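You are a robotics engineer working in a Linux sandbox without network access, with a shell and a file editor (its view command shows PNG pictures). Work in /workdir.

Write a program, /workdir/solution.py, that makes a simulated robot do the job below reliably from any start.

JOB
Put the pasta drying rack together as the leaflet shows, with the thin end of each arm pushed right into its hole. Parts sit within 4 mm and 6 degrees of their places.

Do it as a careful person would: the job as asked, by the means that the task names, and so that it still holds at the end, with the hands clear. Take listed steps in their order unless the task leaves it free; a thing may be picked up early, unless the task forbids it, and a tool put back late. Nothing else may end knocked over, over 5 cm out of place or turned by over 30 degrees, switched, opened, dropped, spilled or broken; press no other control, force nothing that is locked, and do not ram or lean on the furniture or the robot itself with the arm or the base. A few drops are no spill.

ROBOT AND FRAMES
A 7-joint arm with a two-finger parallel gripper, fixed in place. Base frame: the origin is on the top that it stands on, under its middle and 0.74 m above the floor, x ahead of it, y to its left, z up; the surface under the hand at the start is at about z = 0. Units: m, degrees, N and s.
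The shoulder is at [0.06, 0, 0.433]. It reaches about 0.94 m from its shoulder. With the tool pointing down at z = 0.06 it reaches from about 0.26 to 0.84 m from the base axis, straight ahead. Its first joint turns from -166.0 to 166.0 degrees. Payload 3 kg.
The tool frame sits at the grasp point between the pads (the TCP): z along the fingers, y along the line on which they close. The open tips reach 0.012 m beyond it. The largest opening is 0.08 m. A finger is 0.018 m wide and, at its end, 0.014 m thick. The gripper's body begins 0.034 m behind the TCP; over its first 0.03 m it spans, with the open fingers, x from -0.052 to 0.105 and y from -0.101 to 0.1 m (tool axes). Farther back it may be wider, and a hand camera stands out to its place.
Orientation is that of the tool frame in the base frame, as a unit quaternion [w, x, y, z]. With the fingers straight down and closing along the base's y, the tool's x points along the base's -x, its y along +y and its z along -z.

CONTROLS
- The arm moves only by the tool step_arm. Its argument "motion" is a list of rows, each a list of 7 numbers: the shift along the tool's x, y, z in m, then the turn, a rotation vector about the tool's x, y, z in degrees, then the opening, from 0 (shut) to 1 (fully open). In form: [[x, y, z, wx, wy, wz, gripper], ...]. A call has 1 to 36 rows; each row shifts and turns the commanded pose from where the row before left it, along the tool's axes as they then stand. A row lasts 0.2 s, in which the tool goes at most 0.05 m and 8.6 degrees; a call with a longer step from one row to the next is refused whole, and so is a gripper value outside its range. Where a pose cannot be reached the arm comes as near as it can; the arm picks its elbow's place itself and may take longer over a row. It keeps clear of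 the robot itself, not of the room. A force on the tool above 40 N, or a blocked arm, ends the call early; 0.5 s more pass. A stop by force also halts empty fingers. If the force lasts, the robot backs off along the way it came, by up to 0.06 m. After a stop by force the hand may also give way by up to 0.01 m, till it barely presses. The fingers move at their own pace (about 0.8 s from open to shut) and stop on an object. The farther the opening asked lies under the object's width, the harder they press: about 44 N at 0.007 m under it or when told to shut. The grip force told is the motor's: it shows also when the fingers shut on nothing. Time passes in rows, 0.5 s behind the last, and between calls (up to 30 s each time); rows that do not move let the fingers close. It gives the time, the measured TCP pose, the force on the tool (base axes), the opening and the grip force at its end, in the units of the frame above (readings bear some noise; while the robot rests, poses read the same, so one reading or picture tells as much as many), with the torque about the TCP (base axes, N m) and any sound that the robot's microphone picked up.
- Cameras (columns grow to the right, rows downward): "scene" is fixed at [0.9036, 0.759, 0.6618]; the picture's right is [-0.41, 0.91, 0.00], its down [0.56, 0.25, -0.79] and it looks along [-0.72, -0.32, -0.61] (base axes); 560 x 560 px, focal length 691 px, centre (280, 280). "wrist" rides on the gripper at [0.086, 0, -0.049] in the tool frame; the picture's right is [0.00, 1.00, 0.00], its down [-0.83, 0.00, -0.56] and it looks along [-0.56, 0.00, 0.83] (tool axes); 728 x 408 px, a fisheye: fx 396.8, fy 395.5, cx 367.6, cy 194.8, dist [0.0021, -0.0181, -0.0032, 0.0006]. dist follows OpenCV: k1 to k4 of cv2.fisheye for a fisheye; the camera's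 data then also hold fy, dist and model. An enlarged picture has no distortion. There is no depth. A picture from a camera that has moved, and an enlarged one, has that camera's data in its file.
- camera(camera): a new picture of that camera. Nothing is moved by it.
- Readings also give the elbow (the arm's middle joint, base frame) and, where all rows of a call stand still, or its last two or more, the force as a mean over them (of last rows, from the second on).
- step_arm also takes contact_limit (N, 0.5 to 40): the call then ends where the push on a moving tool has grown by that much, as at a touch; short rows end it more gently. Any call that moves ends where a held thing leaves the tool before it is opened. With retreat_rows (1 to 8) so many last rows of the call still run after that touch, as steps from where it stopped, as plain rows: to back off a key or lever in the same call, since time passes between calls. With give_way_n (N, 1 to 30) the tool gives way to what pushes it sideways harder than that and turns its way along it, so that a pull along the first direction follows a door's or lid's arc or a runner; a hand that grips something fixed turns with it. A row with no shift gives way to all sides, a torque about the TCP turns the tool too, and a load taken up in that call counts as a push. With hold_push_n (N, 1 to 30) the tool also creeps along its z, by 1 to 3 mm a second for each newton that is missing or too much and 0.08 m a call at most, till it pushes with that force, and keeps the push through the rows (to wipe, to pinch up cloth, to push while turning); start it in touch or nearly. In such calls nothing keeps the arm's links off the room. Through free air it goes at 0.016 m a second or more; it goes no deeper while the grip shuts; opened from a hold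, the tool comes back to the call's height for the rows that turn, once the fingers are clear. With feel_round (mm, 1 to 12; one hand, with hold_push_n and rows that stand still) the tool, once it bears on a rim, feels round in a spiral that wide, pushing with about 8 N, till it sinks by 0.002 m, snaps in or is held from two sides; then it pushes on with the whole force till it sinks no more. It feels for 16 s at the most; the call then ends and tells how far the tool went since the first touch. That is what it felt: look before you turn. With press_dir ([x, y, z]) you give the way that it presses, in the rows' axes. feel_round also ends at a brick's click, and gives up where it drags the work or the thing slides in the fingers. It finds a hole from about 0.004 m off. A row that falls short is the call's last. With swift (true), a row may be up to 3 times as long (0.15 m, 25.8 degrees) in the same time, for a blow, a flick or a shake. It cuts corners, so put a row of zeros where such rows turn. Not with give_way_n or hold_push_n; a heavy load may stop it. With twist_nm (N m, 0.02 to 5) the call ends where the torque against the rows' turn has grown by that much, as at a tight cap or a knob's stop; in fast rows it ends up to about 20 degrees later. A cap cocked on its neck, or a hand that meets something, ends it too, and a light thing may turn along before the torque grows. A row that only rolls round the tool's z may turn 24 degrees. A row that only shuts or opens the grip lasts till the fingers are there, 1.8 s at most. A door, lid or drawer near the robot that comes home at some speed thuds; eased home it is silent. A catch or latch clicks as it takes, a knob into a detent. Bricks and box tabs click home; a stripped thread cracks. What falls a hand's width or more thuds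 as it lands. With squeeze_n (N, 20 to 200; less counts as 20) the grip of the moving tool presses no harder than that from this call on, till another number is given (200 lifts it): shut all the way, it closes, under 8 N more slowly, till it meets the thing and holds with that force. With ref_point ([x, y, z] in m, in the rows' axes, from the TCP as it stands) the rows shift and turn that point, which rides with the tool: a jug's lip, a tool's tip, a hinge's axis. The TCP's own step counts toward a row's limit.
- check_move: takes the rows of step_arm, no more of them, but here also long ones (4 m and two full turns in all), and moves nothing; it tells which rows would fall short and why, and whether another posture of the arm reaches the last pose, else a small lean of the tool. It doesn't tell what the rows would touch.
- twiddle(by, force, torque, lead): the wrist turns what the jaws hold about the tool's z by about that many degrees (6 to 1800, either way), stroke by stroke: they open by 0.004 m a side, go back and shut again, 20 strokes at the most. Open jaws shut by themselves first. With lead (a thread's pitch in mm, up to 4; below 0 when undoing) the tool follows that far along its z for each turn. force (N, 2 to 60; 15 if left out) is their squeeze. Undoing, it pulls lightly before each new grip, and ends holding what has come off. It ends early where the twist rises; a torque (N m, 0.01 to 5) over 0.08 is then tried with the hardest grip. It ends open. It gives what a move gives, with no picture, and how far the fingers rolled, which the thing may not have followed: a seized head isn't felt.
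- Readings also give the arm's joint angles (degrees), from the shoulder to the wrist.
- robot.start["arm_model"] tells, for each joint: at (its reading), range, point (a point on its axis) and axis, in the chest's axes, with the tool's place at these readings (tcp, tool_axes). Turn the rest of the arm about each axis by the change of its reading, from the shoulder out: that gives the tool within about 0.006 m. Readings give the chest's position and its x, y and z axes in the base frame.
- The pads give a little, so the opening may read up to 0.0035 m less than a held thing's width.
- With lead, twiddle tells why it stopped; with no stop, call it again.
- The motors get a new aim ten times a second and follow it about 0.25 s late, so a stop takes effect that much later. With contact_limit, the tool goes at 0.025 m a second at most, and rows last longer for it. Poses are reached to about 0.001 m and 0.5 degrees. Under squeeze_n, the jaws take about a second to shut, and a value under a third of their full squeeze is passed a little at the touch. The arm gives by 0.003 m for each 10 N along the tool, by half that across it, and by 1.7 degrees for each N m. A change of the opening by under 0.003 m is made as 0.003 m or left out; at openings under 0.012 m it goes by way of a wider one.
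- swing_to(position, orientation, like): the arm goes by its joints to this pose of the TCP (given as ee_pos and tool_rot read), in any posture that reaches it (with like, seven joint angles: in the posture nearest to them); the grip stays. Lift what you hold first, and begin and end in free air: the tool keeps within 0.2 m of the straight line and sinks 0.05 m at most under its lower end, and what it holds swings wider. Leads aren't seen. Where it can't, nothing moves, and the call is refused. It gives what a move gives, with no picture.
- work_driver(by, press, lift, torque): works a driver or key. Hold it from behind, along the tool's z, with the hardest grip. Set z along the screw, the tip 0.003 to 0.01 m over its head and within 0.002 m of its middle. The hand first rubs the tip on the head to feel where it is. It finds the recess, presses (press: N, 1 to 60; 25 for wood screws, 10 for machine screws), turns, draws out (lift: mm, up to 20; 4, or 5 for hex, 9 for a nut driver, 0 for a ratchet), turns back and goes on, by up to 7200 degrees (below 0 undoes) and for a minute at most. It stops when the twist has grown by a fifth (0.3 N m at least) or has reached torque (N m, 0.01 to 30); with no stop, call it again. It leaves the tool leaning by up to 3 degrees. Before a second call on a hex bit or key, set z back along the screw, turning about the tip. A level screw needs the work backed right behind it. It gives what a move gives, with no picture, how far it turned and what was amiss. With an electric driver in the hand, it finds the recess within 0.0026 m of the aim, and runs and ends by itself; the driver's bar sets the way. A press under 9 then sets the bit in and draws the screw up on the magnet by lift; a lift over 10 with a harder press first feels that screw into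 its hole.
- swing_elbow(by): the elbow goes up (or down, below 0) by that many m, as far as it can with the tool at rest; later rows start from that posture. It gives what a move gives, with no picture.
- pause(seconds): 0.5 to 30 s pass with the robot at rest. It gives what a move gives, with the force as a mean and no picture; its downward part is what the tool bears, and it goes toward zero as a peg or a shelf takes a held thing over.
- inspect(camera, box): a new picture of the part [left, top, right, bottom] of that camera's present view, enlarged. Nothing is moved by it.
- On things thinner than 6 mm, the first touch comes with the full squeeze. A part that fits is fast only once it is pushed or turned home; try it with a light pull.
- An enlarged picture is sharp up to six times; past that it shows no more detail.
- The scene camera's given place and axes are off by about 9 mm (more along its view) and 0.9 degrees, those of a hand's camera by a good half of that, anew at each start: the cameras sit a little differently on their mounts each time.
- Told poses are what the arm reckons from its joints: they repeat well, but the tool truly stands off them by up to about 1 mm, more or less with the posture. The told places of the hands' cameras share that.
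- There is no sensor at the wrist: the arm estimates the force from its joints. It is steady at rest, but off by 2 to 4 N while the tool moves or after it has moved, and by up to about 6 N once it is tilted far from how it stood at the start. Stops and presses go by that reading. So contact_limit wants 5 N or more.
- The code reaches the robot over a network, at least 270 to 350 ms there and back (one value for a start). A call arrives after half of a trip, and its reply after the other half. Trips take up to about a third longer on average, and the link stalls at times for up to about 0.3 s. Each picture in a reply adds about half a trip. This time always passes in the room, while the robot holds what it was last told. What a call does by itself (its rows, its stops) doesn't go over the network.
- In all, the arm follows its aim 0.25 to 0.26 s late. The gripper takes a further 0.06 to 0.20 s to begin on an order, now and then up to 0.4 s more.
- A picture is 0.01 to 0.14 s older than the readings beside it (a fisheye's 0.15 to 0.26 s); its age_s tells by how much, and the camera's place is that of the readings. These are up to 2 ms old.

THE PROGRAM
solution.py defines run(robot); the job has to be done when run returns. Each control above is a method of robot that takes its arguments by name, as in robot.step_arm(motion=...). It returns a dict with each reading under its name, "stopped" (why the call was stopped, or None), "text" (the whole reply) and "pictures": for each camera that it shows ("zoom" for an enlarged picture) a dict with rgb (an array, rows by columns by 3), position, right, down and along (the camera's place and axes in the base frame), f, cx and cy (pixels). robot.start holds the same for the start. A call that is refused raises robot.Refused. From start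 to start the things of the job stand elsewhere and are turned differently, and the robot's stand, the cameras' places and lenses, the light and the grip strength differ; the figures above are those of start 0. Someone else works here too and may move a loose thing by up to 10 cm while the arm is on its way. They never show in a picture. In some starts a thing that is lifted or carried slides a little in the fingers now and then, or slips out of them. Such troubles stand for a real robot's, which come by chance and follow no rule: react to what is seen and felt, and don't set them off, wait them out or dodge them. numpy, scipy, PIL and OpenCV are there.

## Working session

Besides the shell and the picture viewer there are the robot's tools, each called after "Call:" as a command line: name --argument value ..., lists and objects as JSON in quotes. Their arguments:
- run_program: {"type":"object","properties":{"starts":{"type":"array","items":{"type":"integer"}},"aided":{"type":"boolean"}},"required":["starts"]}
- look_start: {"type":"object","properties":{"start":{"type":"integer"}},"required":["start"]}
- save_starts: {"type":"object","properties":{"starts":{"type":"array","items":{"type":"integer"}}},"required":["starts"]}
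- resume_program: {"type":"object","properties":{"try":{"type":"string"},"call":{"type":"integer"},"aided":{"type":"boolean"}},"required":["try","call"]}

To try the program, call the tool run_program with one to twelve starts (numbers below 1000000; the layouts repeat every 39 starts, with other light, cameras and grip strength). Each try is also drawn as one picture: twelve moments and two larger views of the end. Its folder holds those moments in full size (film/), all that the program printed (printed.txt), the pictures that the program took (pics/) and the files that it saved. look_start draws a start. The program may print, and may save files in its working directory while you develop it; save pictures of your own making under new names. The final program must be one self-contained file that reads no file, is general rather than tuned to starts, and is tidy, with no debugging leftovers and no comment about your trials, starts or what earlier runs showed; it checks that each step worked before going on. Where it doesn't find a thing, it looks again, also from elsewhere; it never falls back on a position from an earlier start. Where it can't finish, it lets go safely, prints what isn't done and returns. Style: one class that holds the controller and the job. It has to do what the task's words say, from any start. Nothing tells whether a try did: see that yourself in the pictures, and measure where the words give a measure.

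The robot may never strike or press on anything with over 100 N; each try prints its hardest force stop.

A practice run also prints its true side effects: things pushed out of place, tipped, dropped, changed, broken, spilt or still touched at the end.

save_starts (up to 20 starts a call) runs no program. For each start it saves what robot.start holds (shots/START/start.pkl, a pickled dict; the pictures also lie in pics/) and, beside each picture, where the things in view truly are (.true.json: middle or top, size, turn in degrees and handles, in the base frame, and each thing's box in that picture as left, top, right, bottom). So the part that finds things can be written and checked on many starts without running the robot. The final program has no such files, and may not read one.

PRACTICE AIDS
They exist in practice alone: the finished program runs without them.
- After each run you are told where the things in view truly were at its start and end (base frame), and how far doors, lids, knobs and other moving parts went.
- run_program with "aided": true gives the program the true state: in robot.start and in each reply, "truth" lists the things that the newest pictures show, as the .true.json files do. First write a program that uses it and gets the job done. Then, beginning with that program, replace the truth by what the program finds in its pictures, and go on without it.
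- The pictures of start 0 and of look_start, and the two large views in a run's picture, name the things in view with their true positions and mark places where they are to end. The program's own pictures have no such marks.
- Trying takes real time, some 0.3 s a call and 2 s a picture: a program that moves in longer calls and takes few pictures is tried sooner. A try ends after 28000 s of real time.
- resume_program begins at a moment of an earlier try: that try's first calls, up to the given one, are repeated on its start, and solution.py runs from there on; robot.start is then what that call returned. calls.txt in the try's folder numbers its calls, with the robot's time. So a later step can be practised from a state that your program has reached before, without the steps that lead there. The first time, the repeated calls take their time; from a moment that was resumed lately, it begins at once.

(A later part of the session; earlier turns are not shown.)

```bash
cd /workdir && cat src/d_find.py src/e_stock.py
```

```text
    # ---- Finding things by their colours ----

    def along_sight(self, picture, points, height):
        """The points slid along their lines of sight to that height."""
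        eye = self.eye(picture)[:3, 3]
        return eye + (points - eye) * (eye[2] - height) / (eye[2] - points[..., 2:])

    def chart(self, picture, frame, reach, cell, boxes=()):
        """Maps of how much a square on a level plane looks like the table, the board and pale and dark wood."""
        side = np.arange(-round(reach / cell), round(reach / cell) + 1) * cell
        points = apply(frame, np.dstack([*np.meshgrid(side, side), np.zeros((len(side),) * 2)]))
        pixels = np.float32(self.project(picture, apply(np.linalg.inv(self.eye(picture)), points)))
        shown = self.in_sight(picture, self.along_sight(picture, points.reshape(-1, 3), BOARD_TOP), boxes)
        sample = np.log(picture['smooth'][::4, ::4].reshape(-1, 3) + 2)
        low, high = np.percentile(sample[:, 1], [55, 85])
        white = np.median(sample[(sample[:, 1] >= low) & (sample[:, 1] <= high)], axis=0)
        tint = np.log(cv2.remap(picture['smooth'], pixels[..., 0], pixels[..., 1], cv2.INTER_LINEAR) + 2) - white
        red, green, blue = tint.transpose(2, 0, 1)
        warmth = red - blue
        wood = ramp(warmth, 0.15, 0.3) * ramp(green - blue, 0.08, 0.16) * ramp(red - green, -0.1, 0)
        pale = ramp(green + 4 * (2 * green - red - blue), -0.6, -0.2)
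        maps = [ramp(np.abs(warmth), 0.2, 0.1) * ramp(green, -0.6, -0.35),
                ramp(warmth, -0.06, -0.14) * ramp(green, -1.5, -1.1) * ramp(green - blue, 0.1, 0),
                wood * pale, wood * (1 - pale)]
        return np.float32(np.dstack(maps) * shown.reshape(*green.shape, 1))

    @staticmethod
    def search(maps, cell, pattern, angles):
        """How well a pattern matches the maps at each cell, and at which angle it does best."""
        reach = max(np.hypot(*np.abs(np.reshape(box, (2, 2))).max(1)) for box, _ in pattern)
        x, y = np.meshgrid(*[np.arange(-int(reach / cell) - 1, int(reach / cell) + 2) * cell] * 2)
        best, best_angle = np.full(maps.shape[:2], -np.inf), np.zeros(maps.shape[:2])
        for angle in angles:
            c, s = np.cos(np.radians(angle)), np.sin(np.radians(angle))
            u, v, kernel = c * x + s * y, c * y - s * x, 0
            for (left, right, near, far), weights in pattern:
                inside = ramp(np.minimum(np.minimum(u - left, right - u), np.minimum(v - near, far - v)),
                              -cell / 2, cell / 2)
                kernel += np.float32(inside[..., None] / inside.sum() * weights)
            score = sum(cv2.filter2D(maps[..., k], -1, kernel[..., k], borderType=cv2.BORDER_CONSTANT)
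                        for k in range(4) if kernel[..., k].any())
            best_angle[score > best], best = angle, np.maximum(score, best)
        return best, best_angle

    def matches(self, kind, picture, frame, reach, boxes=()):
        """Where round a frame a thing's pattern matches, best first. The poses' x runs along the pattern's."""
        height, cell, angles = SEARCHES[kind]
        frame = frame @ shift(Z * height)
        score, angle = self.search(self.chart(picture, frame, reach, cell, boxes), cell, PATTERNS[kind], angles)
        rows, columns = np.nonzero((score >= cv2.dilate(score, np.ones((5, 5)))) & (score > 0.5))
        middle = len(score) // 2
        return [frame @ shift((c - middle) * cell, (r - middle) * cell, 0) @ turn(Z, angle[r, c])
                for r, c in sorted(zip(rows, columns), key=lambda spot: -score[spot])]

    def floors(self, point):
        """The heights of what a part may be resting on at a point, the likeliest first."""
        x, y, _ = apply(np.linalg.inv(self.board), point)
        on_foot = 'foot' in self.parts and np.abs(
            apply(np.linalg.inv(self.parts['foot']), point)[:2]).max() < FOOT_HALF + 0.015
        outside = max(abs(x) - BOARD_HALF[0], abs(y) - BOARD_HALF[1])
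        options = [(BOARD_TOP + FOOT_HEIGHT, on_foot), (RAIL_TOP, 0.12 < abs(x) < 0.31 and -0.15 < y < 0.06),
                   (BOARD_TOP, outside < 0.015), (0, outside > -0.015)]
        return [height for height, possible in options if possible]

    def guesses(self, kind, picture, match):
        """The poses that a thing may have whose pattern matched there."""
        middle, along = match[:3, 3], match[:3, 0]
        if kind in ('board', 'foot'):
            return [axes(middle * [1, 1, 0] + Z * BOARD_TOP * (kind == 'foot'), along, Z)]
        if kind == 'head':
            return [axes(self.along_sight(picture, middle, floor + 0.028) - 0.028 * Z, along, Z) @ turn(Z, yaw)
                    for floor in self.floors(middle) for yaw in (0, 15, 30)]
        radius, half = (POST_HALF, POST_REACH) if kind == 'post' else (ARM_RADIUS, ARM_LENGTH / 2)
        ends = middle - half * along, middle + half * along
        heights = [(floor, floor) for floor in self.floors(middle)]
        heights += [pair for pair in itertools.product(*map(self.floors, ends)) if pair[0] != pair[1]]
        poses = []
        for pair in heights:
            a, b = (self.along_sight(picture, end, floor + radius) for end, floor in zip(ends, pair))
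            level = axes((a + b) / 2, Z, b - a)
            core = np.linspace(a, b, 30)
            if self.room(core.T[None], radius, self.rails()).item() > -0.004:
                poses += [level] if kind == 'post' else [level @ turn(X, flip) @ shift(Z * half) for flip in (0, 180)]
        return poses

    def best_fit(self, kind, guesses, pictures, reach, spread, boxes=()):
        """Of the fits from several guesses, the likeliest first, the one that explains most, and its support."""
        fits = [self.fit([(kind, guess, spread)], pictures, reach, boxes)[0] for guess in guesses]
        merits = [(support - 0.35 - 0.002 * rank) * count for rank, (_, support, count) in enumerate(fits)]
        return fits[np.argmax(merits)][:2] if fits else (None, 0)

    def fit_lying(self, kind, guesses, pictures, reach, boxes=()):
        """The best fit of a loose part: flat on what is known to be under it, unless it clearly lies otherwise."""
        if kind not in ('post', 'arm'):
            return self.best_fit(kind, guesses, pictures, reach, SPREADS[kind], boxes)
        flat = self.best_fit(kind, [guess for guess in guesses if abs(guess[2, 2]) < 0.02], pictures, reach,
                             SPREADS[kind], boxes)
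        free = flat if flat[1] > 0.75 else self.best_fit(kind, guesses, pictures, reach, SPREADS['aslant'], boxes)
        if free[1] < flat[1] + 0.08:
            return flat
        height, tilt = middle_of(kind, free[0])[2], abs(free[0][2, 2]) * ARM_LENGTH / 2
        differs = flat[0] is None or abs(height - middle_of(kind, flat[0])[2]) + tilt > 0.007
        return free if differs and height - tilt > 0.001 else flat

    def spot(self, kind, pictures, count=1):
        """Finds up to so many more parts of a kind."""
        found = []
        for picture in pictures:
            known = [(k, place) for k, place in self.things() if kind != 'foot' and (k != 'foot' or kind == 'head')]
            masks = self.boxes(known + [(kind, place) for place in found], 0.002)
            for match in self.matches(kind, picture, self.board @ shift(0, -0.1, 0), 0.6, masks)[:count + 3]:
                if len(found) < count and apply(np.linalg.inv(self.board), match[:3, 3])[1] < 0.2:
                    place, support = self.fit_lying(kind, self.guesses(kind, picture, match), pictures, 0.006,
                                                    self.boxes(known))
                    others = found + [other for k, other in known if k == kind]
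                    if support > 0.5 and all(np.linalg.norm(middle_of(kind, place) - middle_of(kind, other)) > 0.006
                                             for other in others):
                        found.append(place)
            if len(found) == count:
                break
        return found

    def view(self, target, distance, facing, spread=180, lean=0):
        """Moves so that the wrist camera sees a point from that distance, if it can.

        The camera's side of the hand points toward `facing`, give or take `spread`, and
        the line of sight leans that way by about `lean`.
        """
        sight = self.wrist[:3, 3] + distance * turn(Y, -SIGHT)[:3, 2]
        poses, costs = [], []
        for yaw, pitch, bank in itertools.product(range(-150, 181, 30), (0, -15, 12), (0, -15, 15, -30, 30)):
            if abs(yaw) <= spread or (spread == 0 and yaw == 180):
                down = turn(Z, facing + yaw) @ turn(X, 180)
                poses.append([shift(target) @ down @ turn(X, bank) @ turn(Y, SIGHT + lean + pitch) @ shift(-sight)])
                costs.append(abs(pitch) / 20 + abs(bank) / 25 + (abs(yaw) / 120 if 0 < spread < 180 else 0))
        return self.go(poses, costs, least=0.02) is not None

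    # ---- Taking stock ----

    def find_board(self):
        """Finds the board roughly, from the scene camera or else by looking round with the hand."""
        for bearing in (None, None, 0, 50, -50, 100, -100):
            if bearing is None:
                picture = dict(self.keep(self.robot.camera(camera='scene')['pictures']['scene']), mounted=False)
            elif self.view(apply(turn(Z, bearing), 0.5 * X), 0.55, bearing, 0):
                picture = self.picture()
            for match in self.matches('board', picture, np.eye(4), 1.0)[:1]:
                self.board = self.guesses('board', picture, match)[0]
                return
        raise RuntimeError('The board with the parts is nowhere to be seen.')

    def outlooks(self):
        """Pictures of the board and the table round it, from one side after another."""
        for x, y, distance, facing, leeway in OUTLOOKS:
            if self.view(apply(self.board, (x, y, 0.02)), distance, heading(self.board[:3, 0]) + facing, leeway):
                picture = self.picture()
                self.bare.append(self.chart(picture, self.board, 0.5, 0.01)[..., 0])
                yield picture

    def calibrate(self, pictures, things, reach):
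        """Fits the board, some parts and the wrist camera's seat to the same pictures."""
        things = [('board', self.board)] + things
        fits = self.fit([(kind, place, SPREADS[kind]) for kind, place in things], pictures, reach, calibrate=True)
        self.board = fits[0][0]
        if fits[0][1] < 0.45:
            self.board, self.mount = None, np.eye(4)
            raise RuntimeError("The board isn't where it seemed to be.")

    def missing(self):
        """How many of each kind are not accounted for."""
        kinds = [kind for kind, _ in self.things() + ([self.held] if self.held else [])]
        return {kind: count - kinds.count(kind) for kind, count in KIT.items() if kinds.count(kind) < count}

    def take_stock(self):
        """Finds all parts, first where they were, looking from more and more sides while one is missing."""
        fresh = self.board is None
        if fresh:
            self.find_board()
        self.bare = []
        if not self.held:
            self.set_opening(FULL_OPENING)
        outlooks = self.outlooks()
        pictures = list(itertools.islice(outlooks, 3))
        if fresh and pictures:
            for match in self.matches('board', pictures[0], self.board, 0.45)[:1]:
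                self.board = self.guesses('board', pictures[0], match)[0]
            self.calibrate(pictures, [], 0.025)
        while not self.place_foot(pictures):
            further = next(outlooks, None)
            if further is None:
                raise RuntimeError("The foot can't be found.")
            pictures = [further] + pictures[:3]
        if self.source is not None:
            self.check_rack()
        for kind, place in self.things():
            if self.is_loose(kind, place):
                seen, support = self.fit_lying(kind, [place], pictures, 0.003, self.others(place))
                self.move_part(kind, place, seen if support > 0.5 else None)
        while True:
            for kind, count in self.missing().items():
                for place in self.spot(kind, pictures, count):
                    self.move_part(kind, None, place)
            further = next(outlooks, None) if self.missing() else None
            if further is None:
                break
            pictures = [further] + pictures[:3]
        if fresh:
            self.calibrate(pictures, self.things(), 0.003)
        self.stale = False

    def is_loose(self, kind, place):
        return any(place is arm for arm in self.loose_arms) if kind == 'arm' else kind not in self.fixed | {'foot'}

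    def others(self, place):
        """The boxes of the parts that may hide the one at that place."""
        return self.boxes([(kind, other) for kind, other in self.things() if other is not place and kind != 'foot'])

    def place_foot(self, pictures):
        """Finds the foot; what is fixed to it goes with it. Returns whether it was seen."""
        for found in self.spot('foot', pictures):
            turned = heading((np.linalg.inv(self.parts.get('foot', found)) @ found)[:3, 0])
            self.parts['foot'] = found @ turn(Z, -90 * round(turned / 90))
            self.parts.update({kind: self.home(kind) for kind in self.fixed})
            return True
        return False

    def measure_head(self, picture, whole=True):
        """The head's pose on the post, which has some play, and how well it fits the picture.

        Only a picture of the whole head tells its height.
        """
        head = self.parts['head'] if 'head' in self.fixed else self.home('head')
        spread = (0.003, 0.003, 0.001 if whole else 0.0001, 0.1, 0.1, 2)
        masks = self.boxes([('arm', self.seat(hole) @ shift(-PIN * Z)) for hole in self.filled])
        for step, reach in ((0.004, 0.002), (0.0012, 0.0006)):
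            guesses = [head @ shift(step * x, step * y, 0) for x, y in itertools.product((0, 1, -1), repeat=2)]
            head, support = self.best_fit('head', guesses, [picture], reach, spread, masks)
        return axes(head[:3, 3], head[:3, 0], head[:3, 3] - self.post_pivot()), support

    def measure_post(self, picture):
        return self.best_fit('post', [self.home('post')], [picture], 0.003, (0.002, 0.002, 0.0005, 0.5, 0.5, 1))

    def post_pivot(self):
        return apply(self.parts['foot'], Z * (FOOT_HEIGHT - TENON / 2))

    def shoulder_gap(self, picture, hole):
        """How far an arm's shoulder stands off the head: the first sharp edge on the way in along the arm."""
        outs, angles = np.arange(0.016, -0.0005, -0.0001), np.radians(np.arange(-70, 71, 2))
        skin = apply(self.seat(hole, 0), np.dstack(np.broadcast_arrays(
            ARM_RADIUS * np.cos(angles), ARM_RADIUS * np.sin(angles), -PIN - outs[:, None])))
        pixels = np.float32(self.project(picture, apply(np.linalg.inv(self.eye(picture)), skin)))
        shade = np.log(5 + cv2.remap(picture['smooth'], pixels[..., 0], pixels[..., 1], cv2.INTER_LINEAR))
        shown = self.in_sight(picture, skin.reshape(-1, 3), self.boxes([('head', self.parts['head'])], 0.0004))
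        shown = shown.reshape(len(outs), -1)
        change = (np.abs(shade[4:] - shade[:-4]).mean(2) * shown[4:] * shown[:-4]).mean(1)
        first = np.argmax(change > 0.14)
        return outs[2 + first + np.argmax(change[first:first + 6])] if change[first] > 0.14 else 0.0

    def measure_arm(self, picture, hole):
        """How far the arm of a hole stands out of it, and how well it fits the picture."""
        out = self.shoulder_gap(picture, hole)
        return out, self.best_fit('arm', [self.seat(hole, -SAG * out, out)], [picture], 0.002,
                                  SPREADS['in hole'], self.boxes([('head', self.parts['head'])], 0.0005))[1]

    def check_rack(self):
        """Looks at what stands on the foot, and from further sides while less is seen than should be there."""
        top = apply(self.home('head'), Z * HOLE_HEIGHT)
        fixed, standing_out = set(), {}
        for leeway in (180, 60, 60):
            moved = self.view(top, 0.2, heading(self.tool[:3, 0]) + 120, leeway, 0 if 'head' in self.fixed else 20)
            if not moved and leeway == 180:
                raise RuntimeError("The rack can't be looked at.")
            picture = self.zoom(top + 0.06 * np.array([X, -X, Y, -Y, 0.2 * Z, -Z]))
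            head, support = self.measure_head(picture)
            if support > HEAD_SEEN:
                fixed, self.parts['head'] = {'post', 'head'}, head
                for hole in range(8):
                    out, support = self.measure_arm(picture, hole)
                    if support > 0.6:
                        standing_out[hole] = out
            elif self.measure_post(picture)[1] > 0.8:
                fixed.add('post')
            if fixed >= self.fixed and set(standing_out) >= self.filled:
                break
        self.fixed, self.filled, self.standing_out = fixed, set(standing_out), standing_out
        if fixed:
            self.parts['post'] = self.home('post')
```

```bash
cd /workdir && cat src/f_hands.py
```

```text
    # ---- Picking up and laying down ----

    @staticmethod
    def grips(kind, any_way=False):
        """Ways to take a part, as (tool's pose above it, tool's pose on it, cost) in the part's frame.

        The wrist camera faces the end that goes in. With any_way, an arm may be taken
        as it can only be laid elsewhere.
        """
        def shallow(pitch):
            """How far short of an arm's axis the tool stays so that the fingertips just clear what it lies on."""
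            return min(0.012 + (0.009 * np.sin(np.radians(abs(pitch))) - 0.0043) / np.cos(np.radians(pitch)), 0.0105)

        if kind == 'head':
            holds = [(turn(Z, 45 * k) @ shift(Z * (HEAD_HEIGHT - 0.016)) @ turn(X, 180), pitch, 0, abs(pitch) / 15)
                     for k in range(8) for pitch in (0, 12, -12, 24, -24)]
        elif kind == 'post':
            holds = [(axes(-end * back * Z, end * Z, -X) @ turn(X, roll), pitch, short,
                      abs(roll) / 10 + abs(back - 0.021) * 30 + abs(pitch - 24) / 20 + short * 50)
                     for end, back, roll, pitch, short in itertools.product(
                         (1, -1), (0.021, 0.006, 0.036), (0, 4, -4, 8, -8), (24, 14), (0.003, 0.006))]
        elif any_way:
            holds = [(axes(-back * Z, end * Z, -X) @ turn(X, roll), pitch, shallow(pitch),
                      abs(roll) / 20 + abs(back - 0.085) * 10 + abs(pitch - 10) / 40)
                     for end, back, roll, pitch in itertools.product(
                         (1, -1), (0.085, 0.066, 0.106, 0.024, 0.156), (0, 12, -12, 24, -24), (10, -8, 28))]
        else:
            holds = [(axes(-back * Z, Z, -X) @ turn(X, roll), pitch, short,
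                      abs(roll) / 25 + (0.066 - back) * 40 + abs(pitch - 18) / 30 + short * 100)
                     for back, roll, pitch in itertools.product((0.066, 0.045), (0, 10, -10, 20, -20), (18, 4, 30, -10))
                     for short in (0.003, 0.006, shallow(pitch))]
        rise = 0.07 if kind == 'head' else 0.055
        return [(frame @ shift(-rise * Z) @ turn(Y, pitch) @ shift(-short * Z),
                 frame @ turn(Y, pitch) @ shift(-short * Z), cost) for frame, pitch, short, cost in holds]

    def move_part(self, kind, old, new):
        """Notes that a loose part lies at another place; None stands for the hand."""
        if kind == 'arm':
            self.loose_arms = [arm for arm in self.loose_arms if arm is not old] + [new] * (new is not None)
        elif new is None:
            del self.parts[kind]
        else:
            self.parts[kind] = new

    def look_closely(self, kind, place, in_hole):
        """Where a part lies that the hand hovers over. An arm may have rolled, or lie the other way round."""
        pictures, boxes, guesses = [self.picture()], self.others(place), [place]
        lying_arm = kind == 'arm' and not in_hole
        if lying_arm:
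            guesses += [place @ shift(0, aside, 0) for aside in (0.005, -0.005, 0.01, -0.01)]
            guesses += self.guesses(kind, pictures[0], axes(middle_of(kind, place), place[:3, 2], Z))[::2]
        seen, support = self.fit_lying(kind, guesses, pictures, 0.004, boxes)
        if lying_arm and support > 0.4:
            ways = seen, seen @ shift(-ARM_LENGTH * Z) @ turn(X, 180)
            guesses = [way @ shift(0.005 * k * Z) for k in sorted(range(-5, 6), key=abs) for way in ways]
            seen, support = self.fit_lying(kind, guesses, pictures, 0.003, boxes)
        if support < 0.5:
            raise RuntimeError(f"The {kind} isn't where it was.")
        self.move_part(kind, place, seen)
        return seen

    def take_hold(self, kind, place, grips, in_hole=False):
        """Grips a loose part, unless a close look shows that it lies otherwise. Returns whether it could get there."""
        for opening in (OPENINGS[kind], WIDTHS[kind] + 0.006):
            number = self.go([[place @ above, place @ on] for above, on, _ in grips], [cost for *_, cost in grips],
                             opening=opening, travel=opening)
            if number is not None:
                break
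        else:
            return False
        above, on, _ = grips[number]
        seen = self.look_closely(kind, place, in_hole)
        distance, angle = gap(seen @ on, place @ on)
        if distance > 0.005 or angle > 6:
            return True
        self.glide(seen @ above)
        self.touch(seen @ on)
        if gap(self.tool, seen @ on)[0] > 0.003:
            self.glide(seen @ above)
            raise RuntimeError(f'Something is in the way to the {kind}.')
        self.set_opening(0)
        if not -0.004 < self.width - WIDTHS[kind] < 0.002:
            self.set_opening(opening)
            self.glide(seen @ above)
            raise RuntimeError(f"The {kind} isn't between the fingers as it should be.")
        self.move_part(kind, seen, None)
        self.held = kind, self.squared(kind, np.linalg.inv(self.tool) @ seen)
        self.source, self.way_out, self.misfits = self.tool @ self.held[1], seen @ above, 0
        return True

    def pick(self, kind, place, grips):
        """Goes to a loose part and picks it up. Returns whether it could get there."""
        reached = self.take_hold(kind, place, grips)
        if self.held:
            lifted = shift(0.008 * Z) @ self.aim
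            self.run_rows([lifted] + between(lifted, self.way_out, 0.015, 4))
        return reached

    @staticmethod
    def squared(kind, grip):
        """A part's pose in the tool frame once the pads have centred it and turned it flat."""
        middle, along = grip[:3, 3] * [1, 0, 1], grip[:3, 2] * [1, 0, 1]
        if kind == 'head':
            return axes(middle, X, along)
        return axes(middle, -Z, along * np.sign(along[0]) if kind == 'post' else along)

    def measure_load(self, picture):
        """Notes how the held part now sits in the fingers."""
        (kind, grip), hand = self.held, self.hand_in(picture)
        pivot = {'arm': (0.005, 0.0007, 0.003, 0.4, 5, 0), 'post': (0.003, 0.002, 0, 1, 3, 0.3),
                 'head': (0.003, 0.001, 0.002, 0.4, 3, 0.5)}[kind]
        slips = [np.eye(4)] + [shift(size * way) for size in (0.004, -0.004, 0.009, -0.009) for way in (X, Z)]
        slips += [turn(Y, angle) for angle in (5, -5, 12, -12)]
        for guesses in (slips[:1], slips):
            seen, support = self.best_fit(kind, [hand @ slip @ grip for slip in guesses], [dict(picture, load=None)],
                                          0.002, pivot)
            if support > 0.85:
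                break
        if support < 0.55:
            raise RuntimeError(f"It isn't clear how the {kind} sits in the fingers.")
        for _ in range(3 if kind == 'arm' else 1):
            seen = self.fit([(kind, seen, pivot)], [dict(picture, load=None)], 0.0006)[0][0]
        self.held = picture['load'] = kind, np.linalg.inv(hand) @ seen

    def carrying(self, place):
        """The tool's pose that brings the held part to that place."""
        return place @ np.linalg.inv(self.held[1])

    def let_go(self, away):
        """Opens the fingers and draws them back to that pose."""
        kind, self.held = self.held[0], None
        self.set_opening(OPENINGS[kind])
        self.glide(away, 0.015)

    def free_spots(self):
        """Places on the bare table where an arm may lie and be taken however full the rack is."""
        bare = cv2.erode(np.max(self.bare, axis=0), np.ones((5, 5))) > 0.5
        spots = []
        for x, y, way in itertools.product(np.arange(-0.3, 0.31, 0.06), (-0.2, -0.26, -0.32), range(0, 360, 45)):
            spot = shift(x, y, ARM_RADIUS) @ turn(Z, way) @ axes(X * ARM_LENGTH / 2, Z, X)
            line = apply(spot, np.linspace(0 * Z, -ARM_LENGTH * Z, 9))
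            column, row = np.round(line[:, :2] / 0.01 + 50).astype(int).T
            others = [apply(arm, np.linspace(0 * Z, -ARM_LENGTH * Z, 9)) for arm in self.loose_arms]
            apart = all(np.linalg.norm(apply(self.board, line)[:, None] - other, axis=2).min() > 0.05 for other in others)
            if apart and bare[row, column].all() and -0.35 < line[:, 1].min() and line[:, 1].max() < -0.174:
                spots.append(self.board @ spot)
        above, on, _ = min((grip for grip in self.grips('arm') if grip[1][0, 3] > 0.008), key=lambda grip: grip[2])
        filled, self.filled = self.filled, set(range(8)) if 'head' in self.fixed else set()
        ranked = self.choose([[spot @ above, spot @ on] for spot in spots], [0] * len(spots), OPENINGS['arm'],
                             least=0.0015, loaded=0) if spots else []
        self.filled = filled
        return [(spots[number], cost) for number, _, cost in ranked if cost < ranked[0][2] + 1.5]

    def set_aside(self):
        """Lays the held part down: an arm on the bare table, anything else where it came from."""
        kind = self.held[0]
        if kind == 'arm':
            options = [(spot @ turn(Z, roll), cost + abs(roll) / 12)
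                       for spot, cost in self.free_spots() for roll in (0, 12, -12)]
        options = (options if kind == 'arm' else []) + [(self.source, 20)]
        strokes = [[shift(rise * Z) @ self.carrying(spot) for rise in (0.05, 0.008)] for spot, _ in options]
        number = self.go(strokes, [cost for _, cost in options], opening=OPENINGS[kind], least=-0.001)
        if number is None:
            raise RuntimeError(f'There is no room to lay the {kind} down.')
        with contextlib.suppress(RuntimeError):
            self.measure_load(self.picture())
        spot = options[number][0]
        self.glide(shift(0.02 * Z) @ self.carrying(spot))
        self.touch(shift(-0.001 * Z) @ self.carrying(spot))
        self.let_go(self.aim @ shift(-0.05 * Z))
        self.move_part(kind, None, axes(spot[:3, 3], Z, spot[:3, 2]) if kind != 'head' else axes(spot[:3, 3], spot[:3, 0], Z))
```

```bash
cd /workdir && cat src/g_job.py; cat dev/x.py dev/full.py dev/f3.py dev/mk.sh; cat tools/off.py tools/lg.py tools/ed.py
```

```text
    # ---- The post and the head ----

    def press_on(self, seat, pokes):
        """Lowers the held part onto its seat, trying at each of the offsets. Returns whether it came to bear there."""
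        for x, y in pokes:
            target = self.carrying(seat @ shift(x, y, 0))
            self.glide(shift(0.036 * Z) @ target, 0.01)
            self.glide(shift(-0.012 * Z) @ target, 0.002, contact_limit=9)
            if -0.009 < self.tool[2, 3] - target[2, 3] < 0.011:
                self.glide(shift(Z * (self.tool[2, 3] - self.aim[2, 3])) @ self.aim, 0.002)
                return True
            self.glide(shift(0.036 * Z) @ target, 0.01)
        self.glide(shift(0.07 * Z) @ target, 0.01)
        return False

    def over_seat(self, seats):
        """Carries the held part over the handiest of several equal seats, and returns that."""
        strokes = [[shift(rise * Z) @ self.carrying(seat) for rise in (0.075, 0.035, 0)] for seat in seats]
        number = self.go(strokes, [0] * len(seats), opening=OPENINGS[self.held[0]])
        if number is None:
            raise RuntimeError(f"The {self.held[0]} can't be brought to its place.")
        return seats[number]

    def centre_camera(self):
        """The pads centre what they hold, so an offset that shows there is the camera's. Far views stay as they are."""
        aside = 1.25 * self.held[1][1, 3]
        self.mount = self.mount @ nudge([-aside, 0, 0, 0, aside / 0.35, 0])

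    def mount_post(self):
        """Step 2: the post goes into the foot."""
        foot, taken = self.parts['foot'], self.held
        if self.view(middle_of('foot', foot), 0.28, 0):
            picture = self.picture()
            self.measure_load(picture)
            self.centre_camera()
            self.held = taken
            foot, support = self.fit_lying('foot', [foot], [picture], 0.003)
            if support < 0.6:
                raise RuntimeError("The foot isn't where it was.")
            self.parts['foot'] = foot
        seat = self.over_seat([self.home('post') @ turn(Z, 90 * k) @ turn(X, 180) for k in range(4)])
        self.measure_load(self.zoom(apply(self.tool @ self.held[1], [-0.02 * Z, 0.07 * Z]), 0.02))
        slid = np.linalg.norm(apply(self.held[1], POST_REACH * Z) - apply(taken[1], POST_REACH * Z)) > 0.004
        self.held = ('post', self.squared(*self.held)) if slid else taken
        if not self.press_on(seat, POKES):
            raise RuntimeError("The post didn't go into the foot.")
        self.leave_on_rack()

    def leave_on_rack(self):
        """Lets go of the post or the head and looks whether it stays."""
        kind = self.held[0]
        self.fixed.add(kind)
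        self.parts[kind] = self.home(kind)
        self.let_go(self.aim @ shift(-0.055 * Z))
        self.check_rack()
        if kind not in self.fixed:
            raise RuntimeError(f"The {kind} didn't stay in its place.")

    def mount_head(self):
        """Step 3: the head goes onto the post. Its square socket fits one way in two."""
        for pokes, twist in itertools.product((POKES[:1], POKES[:5]), (0, 45)):
            seat = self.over_seat([self.home('head') @ turn(Z, 90 * k + twist) for k in range(4)])
            picture = self.picture()
            self.measure_load(picture)
            post, support = self.measure_post(picture)
            if support < 0.5:
                raise RuntimeError("The post isn't where it was.")
            lean = apply(post, Z * POST_REACH) - apply(self.home('post'), Z * POST_REACH)
            if self.press_on(shift(lean * [1, 1, 0]) @ seat, pokes):
                self.leave_on_rack()
                return
        raise RuntimeError("The head didn't go onto the post.")

    # ---- The arms ----

    @staticmethod
    def open_holes(filled):
        """Steps 4 and 5: the holes square to the foot's sides come before the diagonal ones."""
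        return [hole for hole in range(0, 8, 2) if hole not in filled] or [h for h in range(8) if h not in filled]

    def follow_head(self, picture, whole=False):
        """Measures where the head now leans to."""
        head, support = self.measure_head(picture, whole)
        if support < 0.6:
            raise RuntimeError("The head isn't where it was.")
        self.parts['head'] = head

    def face_picture(self, hole):
        return self.zoom(apply(self.seat(hole), [(0, 0.024, -0.035), (0, -0.024, -0.035), (0.01, 0, 0.01)]), 0.003)

    def insertion(self, hole, roll, grip):
        """The tool's poses with an arm's tip over the head, drawn back, before the hole, just in and past home."""
        return [shift(rise * Z) @ self.seat(hole, ENTRY_SLOPE, PIN - depth) @ turn(Z, roll) @ np.linalg.inv(grip)
                for depth, rise in ((0.042, 0.03), (-0.01, 0.03), (-0.007, 0), (0.007, 0), (PIN + 0.006, 0))]

    def mount_arm(self):
        """The held arm goes into a hole."""
        options = list(itertools.product(self.open_holes(self.filled), ROLLS))
        number = self.go([self.insertion(hole, roll, self.held[1]) for hole, roll in options],
                         [abs(roll) / 25 + 10 * (hole != self.next_hole) for hole, roll in options],
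                         opening=OPENINGS['arm'], loaded=3)
        if number is None:
            raise RuntimeError("The arm can't be brought to a hole.")
        if not any(self.enter(*options[number]) for _ in range(3)):
            raise RuntimeError("The arm didn't find its hole.")
        self.push_home(options[number][0])

    def eased(self, target, rise):
        """Poses that go to the target and there ease the held arm up and down, so that its pin doesn't bind."""
        return between(self.aim, target, 0.002, 1) + [shift(rise * share * Z) @ target
                                                     for share in (0.5, 1, 1, 0.5, 0, -0.5, -1, -1, -0.5, 0)]

    def enter(self, hole, roll):
        """From over the head, sets the held arm's pin in a hole. Returns whether it went in, and else goes back."""
        picture = self.zoom(np.vstack([apply(self.parts['head'], SHAPES['head'][0]), self.tool[:3, 3]]), 0.006)
        self.measure_load(picture)
        self.follow_head(picture, whole=True)
        rest = self.parts['head']
        over, back, before, just_in, _ = self.insertion(hole, roll, self.held[1])
        self.run_rows(between(self.aim, back, 0.015, 4) + between(back, before, 0.01, 4) + [before])
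        self.run_rows(self.eased(just_in, 0.0015), contact_limit=9)
        self.parts['head'], support = self.measure_head(self.face_picture(hole), whole=False)
        depth = apply(np.linalg.inv(self.seat(hole)), (self.tool @ self.held[1])[:3, 3])[2] + PIN
        self.parts['head'] = rest
        if support > 0.6 and depth > 0.0035:
            return True
        self.run_rows(between(self.aim, before, 0.002, 1) + between(before, back, 0.01, 4)
                      + between(back, over, 0.015, 4) + [over])
        return False

    def push_home(self, hole):
        """Pushes the held arm in till the post gives a little, lets go and looks how far in it is."""
        head, pivot = self.parts['head'], self.post_pivot()
        twist = heading((np.linalg.inv(head) @ self.home('head'))[:3, 0])
        seat = head @ turn(Z, np.clip(twist, -2.5, 2.5)) @ np.linalg.inv(head) @ self.seat(hole, ENTRY_SLOPE)
        inward = unit(seat[:3, 2] * [1, 1, 0])
        give = shift(pivot) @ turn(np.cross(Z, inward), 1.2) @ shift(-pivot)
        target = give @ self.carrying(axes(seat[:3, 3], (self.tool @ self.held[1])[:3, 0], seat[:3, 2]))
        self.run_rows(self.eased(target, 0.001), contact_limit=9)
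        away = self.aim @ shift(-0.035 * Z)
        overhang = ((away @ self.wrist @ self.mount)[:3, 3] - seat[:3, 3]) @ inward + PIN
        self.let_go(shift(-inward * np.clip(overhang - 0.006, 0, 0.025)) @ away)
        self.filled.add(hole)
        picture = self.face_picture(hole)
        self.follow_head(picture)
        out, support = self.measure_arm(picture, hole)
        if support < 0.6:
            raise RuntimeError("The arm didn't stay in its hole.")
        self.standing_out[hole] = out

    def push_again(self, hole):
        """Takes hold of an arm that stands out of its hole and pushes it home."""
        out = self.standing_out.pop(hole)
        arm = self.seat(hole, -SAG * out, out)
        self.filled.remove(hole)
        self.move_part('arm', None, arm)
        if not (self.take_hold('arm', arm, self.grips('arm'), in_hole=True) and self.held):
            raise RuntimeError("An arm that stands out can't be reached.")
        self.push_home(hole)

    def hole_costs(self, holes, grips):
        """For each hole, how awkward it is to put an arm in with each of the grips."""
        held = [self.squared('arm', np.linalg.inv(on)) for _, on, _ in grips]
        _, samples, groups = np.unique([grip[0].round(2) for grip in held], True, True, axis=0)
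        options = list(itertools.product(range(len(holes)), range(len(samples)), ROLLS))
        costs = np.full((len(holes), len(samples)), np.inf)
        filled, self.filled = self.filled, set()
        ranked = self.choose([self.insertion(holes[h], roll, held[samples[g]]) for h, g, roll in options],
                             [abs(roll) / 25 for *_, roll in options], OPENINGS['arm'])
        self.filled = filled
        for number, _, cost in ranked[::-1]:
            costs[options[number][:2]] = cost
        return dict(zip(holes, costs[:, groups]))

    def blockers(self, arm, grips):
        """The ways to take a loose arm: their grips' numbers, their costs and which holes' arms would bar them."""
        strokes = np.array([[arm @ above, arm @ on] for above, on, _ in grips])
        ranked = self.choose(strokes, [cost for *_, cost in grips], OPENINGS['arm'], least=0.0015)
        if not ranked:
            return np.zeros(0, int), np.zeros(0), np.zeros((0, 8), bool)
        numbers, first, costs = map(np.array, zip(*ranked))
        postures = np.vstack([first, self.solve(strokes[numbers, 1], first, 6, 0.05)[0]])
        room = [self.clearance(postures, OPENINGS['arm'], boxes=self.boxes([('arm', self.seat(hole))]))
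                for hole in range(8)]
        return numbers, costs, np.reshape(room, (8, 2, -1)).min(1).T < 0.014

    def schedule(self, grips, hole_costs):
        """Orders the loose arms and the holes so that the rack bars the way to as few arms as can be.

        Returns (arm, hole, whether the arm has first to be laid elsewhere) for each.
        """
        blockers = [self.blockers(arm, grips) for arm in self.loose_arms]

        @functools.cache
        def step_cost(arm, hole, filled):
            numbers, costs, barred = blockers[arm]
            costs = (costs + hole_costs[hole][numbers])[~barred[:, list(filled)].any(1)]
            return costs.min(initial=RELAY_COST)

        @functools.cache
        def best(arms, filled):
            plans = []
            for arm, hole in itertools.product(arms, self.open_holes(filled)):
                cost, (rest_cost, rest) = step_cost(arm, hole, filled), best(arms - {arm}, filled | {hole})
                plans.append((cost + rest_cost, [(arm, hole, cost == RELAY_COST)] + rest))
            return min(plans, default=(0, []))

        plan = best(frozenset(range(len(blockers))), frozenset(self.filled))[1]
        return [(self.loose_arms[arm], hole, barred) for arm, hole, barred in plan]

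    def fetch_arm(self):
        """Picks up the next arm, or first lays one elsewhere that couldn't be taken in its turn."""
        grips = self.grips('arm')
        hole_costs = self.hole_costs([hole for hole in range(8) if hole not in self.filled], grips)
        plan = self.schedule(grips, hole_costs)
        for arm, _, barred in plan:
            self.next_hole = None
            if barred and self.pick('arm', arm, self.grips('arm', any_way=True)):
                return
        for arm, hole, barred in plan:
            self.next_hole = hole if hole in self.open_holes(self.filled) else plan[0][1]
            fitting = [(above, on, cost + extra) for (above, on, cost), extra in zip(grips, hole_costs[self.next_hole])
                       if extra < np.inf]
            if not barred and fitting and self.pick('arm', arm, fitting):
                return
        raise RuntimeError('No loose arm can be taken.')

    # ---- The job ----

    def advance(self):
        """Does the next piece of the job. Returns whether the rack is complete."""
        if self.stale and not (self.held and self.held[0] != 'arm'):
            self.take_stock()
        unseated = [hole for hole, out in self.standing_out.items() if out > SEATED]
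        if self.held and (self.stale or self.misfits > 1 or not self.mountable()):
            self.set_aside()
        elif self.held:
            self.misfits += 1
            {'post': self.mount_post, 'head': self.mount_head, 'arm': self.mount_arm}[self.held[0]]()
        elif 'head' not in self.fixed:
            kind = 'head' if 'post' in self.fixed else 'post'
            if kind not in self.parts or not self.pick(kind, self.parts[kind], self.grips(kind)):
                raise RuntimeError(f"The {kind} can't be taken.")
        elif unseated:
            self.push_again(unseated[0])
        elif len(self.filled) < 8:
            self.fetch_arm()
        else:
            self.check_rack()
            self.stale = len(self.filled) < 8
            return not self.stale and max(self.standing_out.values()) <= SEATED
        return False

    def mountable(self):
        """Whether the held part is the one that is due, and held so that it can go in."""
        kind, grip = self.held
        if kind == 'arm':
            return 'head' in self.fixed and self.next_hole is not None and np.linalg.norm(grip[:3, 3]) > 0.03
        return kind == 'post' or 'post' in self.fixed

    def give_up(self):
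        """Lays down what is held, draws back and tells what is left to do."""
        try:
            if self.held:
                self.set_aside()
            if self.board is not None:
                self.view(self.board[:3, 3], 0.5, 0)
        except RuntimeError as setback:
            print(setback)
        if self.held:
            self.glide(shift(-self.aim[2, 3] * Z) @ self.aim, 0.005, contact_limit=6)
            self.let_go(self.aim @ shift(-0.05 * Z))
        left = [f'the {kind} is not in place' for kind in ('post', 'head') if kind not in self.fixed]
        seated = sum(out <= SEATED for out in self.standing_out.values())
        print('Not done:', ', '.join(left + [f'{8 - seated} of the 8 arms are not seen right in their holes']) + '.')

    def build(self):
        """Works on till the rack is complete or many tries in a row have brought it no further."""
        furthest = tries = 0
        while tries < 24:
            try:
                if self.advance():
                    print('The rack is put together.')
                    return
                tries += 1
            except RuntimeError as setback:
                print(setback)
                self.stale = True
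                tries += 3
            if len(self.fixed) + len(self.filled) > furthest:
                furthest, tries = len(self.fixed) + len(self.filled), 0
        self.give_up()


def run(robot):
    RackBuilder(robot).build()

import pickle, time, traceback, io
np.set_printoptions(precision=2,suppress=True,linewidth=160)
inv=np.linalg.inv
def six(a,b):
    d=inv(a)@b; return np.r_[d[:3,3]*1e3,Rotation.from_matrix(d[:3,:3]).as_rotvec(degrees=True)]
class Wrap:
    def __init__(s,r,base=0): s.r=r; s.n=base; s.start=r.start; s.Refused=r.Refused; s.refused=[]; s.truth=[]
    def __getattr__(s,k):
        f=getattr(s.r,k)
        def g(**a):
            s.n+=1
            try: r=f(**a); s.truth.append((s.n,k,[(t['name'],t['centre'],t.get('yaw')) for t in r.get('truth',[]) if t['name'].startswith('rack')])) if isinstance(r,dict) and r.get('truth') else 0; return r
            except s.Refused as e: s.n-=1; s.refused.append((s.n,str(e)[:300])); raise
        return g
class Dev(RackBuilder):
    def __init__(s,robot,state=None):
        s.log=[]; s.states={}; s.t=0; s.lines=[]
        if state is None: super().__init__(Wrap(robot)); s.first=robot.start['arm_model'],robot.start['chest position']
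        else:
            s.__dict__.update(state); s.robot=Wrap(robot,state['ncall']); s.log=[]; s.states={}; s.lines=[]
    def say(s,*a): s.lines.append('[%d %.0fs p%d] '%(s.robot.n,s.t,len(s.log))+' '.join(str(x) for x in a))
    def keep(s,p):
        p=super().keep(p); q={k:v for k,v in p.items() if k not in('smooth','rgb')}; q['jpg']=cv2.imencode('.png',p['rgb'])[1]; q['call']=s.robot.n; q['mount']=getattr(s,'mount',np.eye(4)); s.log.append(q); return p
    def read(s,r):
        s.t=r['time']; snd=[l for l in r.get('text','').splitlines() if 'sound' in l or 'hear' in l]
        if r.get('stopped') or snd: s.say('   stop',(r.get('stopped') or '')[:70],'z %.1f'%(r['ee_pos'][2]*1e3),'F',r['ft_force'],'w',r['grip_width'],snd or '')
        return super().read(r)
    def best_fit(s,kind,guesses,pictures,reach,spread,boxes=()):
        r=super().best_fit(kind,guesses,pictures,reach,spread,boxes)
        import sys; who=sys._getframe(1).f_code.co_name
        if who=='fit_lying': who=sys._getframe(2).f_code.co_name
        if r[0] is None or who=='measure_head' and reach>0.001: return r
        if r[1]>0.45 and who!='spot' or who not in('spot','measure_arm'): s.log[-1].setdefault('fits',[]).append((kind,r[0],r[1]))
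        if who not in('spot','measure_arm'): s.say('   fit',who,kind,'%.2f'%r[1],six(guesses[0],r[0]).round(1))
        return r
    def measure_arm(s,p,h):
        r=super().measure_arm(p,h)
        if r[1]>0.4 or h in s.filled: s.say('   arm',h,'out %.1f sup %.2f'%(r[0]*1e3,r[1]))
        return r
    def shoulder_gap(s,p,h):
        import sys
        r=super().shoulder_gap(p,h)
        if sys._getframe(1).f_code.co_name!='measure_arm': s.say('   gap',h,'%.1f'%(r*1e3))
        return r
    def schedule(s,*a):
        r=super().schedule(*a); s.say('   plan',*['%s>%d%s'%(apply(inv(s.board),middle_of('arm',x))[:2].round(2),h,'*'*int(b)) for x,h,b in r]); return r
    def snapshot(s):
        s.ncall=s.robot.n; s.states[s.ncall]=pickle.dumps({k:v for k,v in s.__dict__.items() if k not in('robot','log','states','lines')})
    def advance(s):
        s.snapshot()
        try: return super().advance()
        except RuntimeError as e: s.say('SETBACK',e); print('[%d]'%s.robot.n,end=' '); raise
    def save(s):
        s.snapshot(); pickle.dump(s.robot.truth,open('truth.pkl','wb')); pickle.dump(s.log,open('log.pkl','wb')); pickle.dump(s.states,open('states.pkl','wb')); open('trace.txt','w').write('\n'.join(s.lines+['REFUSED %s %s'%r for r in s.robot.refused])+'\n')
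def traced(name):
    def f(s,*a,**k):
        s.say(name,*[x for x in a if isinstance(x,(str,int))]); t=time.process_time()
        r=getattr(RackBuilder,name)(s,*a,**k)
        if name=='take_stock': s.say('   stock',list(s.parts),len(s.loose_arms),'fixed',s.fixed,s.filled,'mount',six(np.eye(4),s.mount).round(1))
        if name=='take_hold': s.say('   held',r,s.width,s.held and six(np.eye(4),s.held[1]).round(0),apply(inv(s.board),middle_of(a[0],a[1])).round(3))
        if name=='enter': s.say('   entered',r)
        return r
    setattr(Dev,name,f)
for n in 'take_stock take_hold set_aside mount_post mount_head mount_arm push_home push_again check_rack give_up press_on enter'.split():
    if hasattr(RackBuilder,n): traced(n)
def resume(robot,run,call):
    import glob
    return Dev(robot,pickle.loads(pickle.load(open(glob.glob('/workdir/runs/%s/states.pkl'%run)[0],'rb'))[call]))
def drive(b,f=None):
    try: (f or b.build)()
    except Exception: print(traceback.format_exc()[-1200:])
    finally: b.save(); print("refused",[n for n,_ in b.robot.refused],"calls",b.robot.n,'time',b.t,'cpu %.0f'%time.process_time())
def tr(b,label=''):
    r=b.robot.camera(camera='scene'); b.scene=r['pictures']['scene']; T=r['truth']
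    f=[t for t in T if t['name']=='rack foot'][0]; c=np.array(f['centre']); out=[]
    for t in T:
        if t['name'] in('rack head','rack arm') and t['centre'][2]>0.1:
            v=np.array(t['centre'])-c; out.append('%s r%.1f@%.0f z%.0f %s'%(t['name'][5],np.hypot(*v[:2])*1e3,heading(v),t['centre'][2]*1e3,t['foot_top_z'] if 'arm' in t['name'] else t['yaw']))
    print(label,*out)
def szoom(b,P,size):
    c=b.scene; v=np.array(P)-c['position']; z=v@c['along']; u=v@c['right']/z*c['f']+c['cx']+14; w=v@c['down']/z*c['f']+c['cy']; h=size/2/z*c['f']
    u=np.clip(u,h,560-h); w=np.clip(w,h,560-h); b.keep(b.robot.inspect(camera='scene',box=[float(x) for x in(u-h,w-h,u+h,w+h)])['pictures']['zoom'])
def run(robot): drive(Dev(robot))
def run(robot):
    drive(resume(robot,'017_start9',69))
cd /workdir; cat src/*.py dev/x.py dev/$1.py > solution.py
# offline helpers: load the solution's pieces, make a builder with true poses
import glob, pickle, json, numpy as np, time, sys
src=''.join(open(f).read() for f in sorted(glob.glob('/workdir/src/*.py')))
exec(compile(src,'sol','exec'),globals())
np.set_printoptions(precision=3,suppress=True,linewidth=160)
class Fake:
    class Refused(Exception): pass
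    def __init__(s,n): s.start=pickle.load(open(f'/workdir/shots/{n}/start.pkl','rb'))
def hd(deg): return np.array([np.cos(np.radians(deg)),np.sin(np.radians(deg)),0])
def truth(n):
    T=json.load(open(f'/workdir/shots/{n}/pics/000_scene.true.json'))['things']
    g=lambda k:[t for t in T if t['name']=='rack '+k]
    arms=g('arm'); C=np.array([a['centre'] for a in arms]); ex=unit(C[7]-C[3]); ey=np.cross(Z,ex)
    board=axes(C.mean(0)*[1,1,0]+0.045*ey,ex,Z)
    f,p,h=g('foot')[0],g('post')[0],g('head')[0]
    parts=dict(foot=axes(np.r_[f['centre'][:2],0.012],hd(f['yaw']),Z),post=axes(np.array(p['centre']),Z,hd(p['yaw']+90)),head=axes(np.r_[h['centre'][:2],0.012],hd(h['yaw']),Z))
    return board,parts,[axes(c+ey*ARM_LENGTH/2,Z,ey) for c in C]
def builder(n):
    b=RackBuilder(Fake(n)); b.board,b.parts,b.loose_arms=truth(n); return b
def logs(b,run,n):
    L=pickle.load(open(f'/workdir/runs/{run:03d}_start{n}/log.pkl','rb')); out=[]
    for p in L:
        q=b.keep(p); q['width']=p.get('width',0.08); out.append(q)
    return out
def six(a,b):
    d=np.linalg.inv(a)@b; return np.r_[d[:3,3]*1e3,Rotation.from_matrix(d[:3,:3]).as_rotvec(degrees=True)]
inv=np.linalg.inv
def load(run):
    d=glob.glob('/workdir/runs/%s*'%run)[0]; L=pickle.load(open(d+'/log.pkl','rb')); S=pickle.load(open(d+'/states.pkl','rb'))
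    for p in L:
        p['rgb']=cv2.imdecode(p['jpg'],1); p['smooth']=cv2.GaussianBlur(p['rgb'].astype(np.float32),(0,0),0.8)
    def at(call):
        b=RackBuilder.__new__(RackBuilder); b.__dict__.update(pickle.loads(S[max(c for c in S if c<=call)])); return b
    return L,at
def draw(b,p,fits,size=None):
    im=p['rgb'][...,::-1].copy(); im=np.clip(im*(200/np.percentile(im,95)),0,255).astype(np.uint8); k=1
    if size: k=size/im.shape[0]; im=cv2.resize(im,None,fx=k,fy=k,interpolation=cv2.INTER_AREA)
    for kind,place,*_ in fits:
        pts,n,_=b.outline(p,kind,place); P=apply(place,pts); ok=b.in_sight(dict(p,load=None if p['load'] and p['load'][0]==kind else p['load']),P)
        px=(b.project(p,apply(inv(b.eye(p)),P))+0.5)*k-0.5
        for q,o in zip(px,ok):
            if np.abs(q).max()<5000: cv2.circle(im,tuple(np.round(q).astype(int).tolist()),1 if o else 0,((0,255,0) if kind!='arm' else (255,80,0)) if o else (0,0,255),-1)
    return im
def montage(ims,cols,f='out/a.png'):
    h=max(i.shape[0] for i in ims); w=max(i.shape[1] for i in ims); rows=-(-len(ims)//cols); M=np.zeros((rows*h,cols*w,3),np.uint8)
    for k,i in enumerate(ims): M[k//cols*h:k//cols*h+i.shape[0],k%cols*w:k%cols*w+i.shape[1]]=i
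    cv2.imwrite(f,M)
exec(open('tools/off.py').read())
L,at=load(sys.argv[1]); ims=[]
for i in map(int,sys.argv[4:]):
    p=L[i-1]; b=at(p['call']); b.mount=p['mount'] if p['call']>9 else at(12).mount
    im=draw(b,p,p.get('fits',[]),int(sys.argv[3])); cv2.putText(im,str(i),(4,16),0,0.55,(0,255,255),1); ims.append(im)
montage(ims,int(sys.argv[2]))
def sub(f,a,b):
    f='/workdir/'+f; s=open(f).read(); assert s.count(a)==1,(f,a,s.count(a)); open(f,'w').write(s.replace(a,b))
def method(name,new):
    import glob,re
    for f in glob.glob('/workdir/src/*.py'):
        s=open(f).read(); m=re.search(r'(    @staticmethod\n)?    def %s\('%name,s)
        if m:
            e=re.search(r'\n(\n    def |\n    @|\n    # ----|\n\ndef )|\Z',s[m.end():]); j=m.end()+e.start()
            open(f,'w').write(s[:m.start()]+new.strip('\n')+(s[j:] or '\n')); return
    raise KeyError(name)
```

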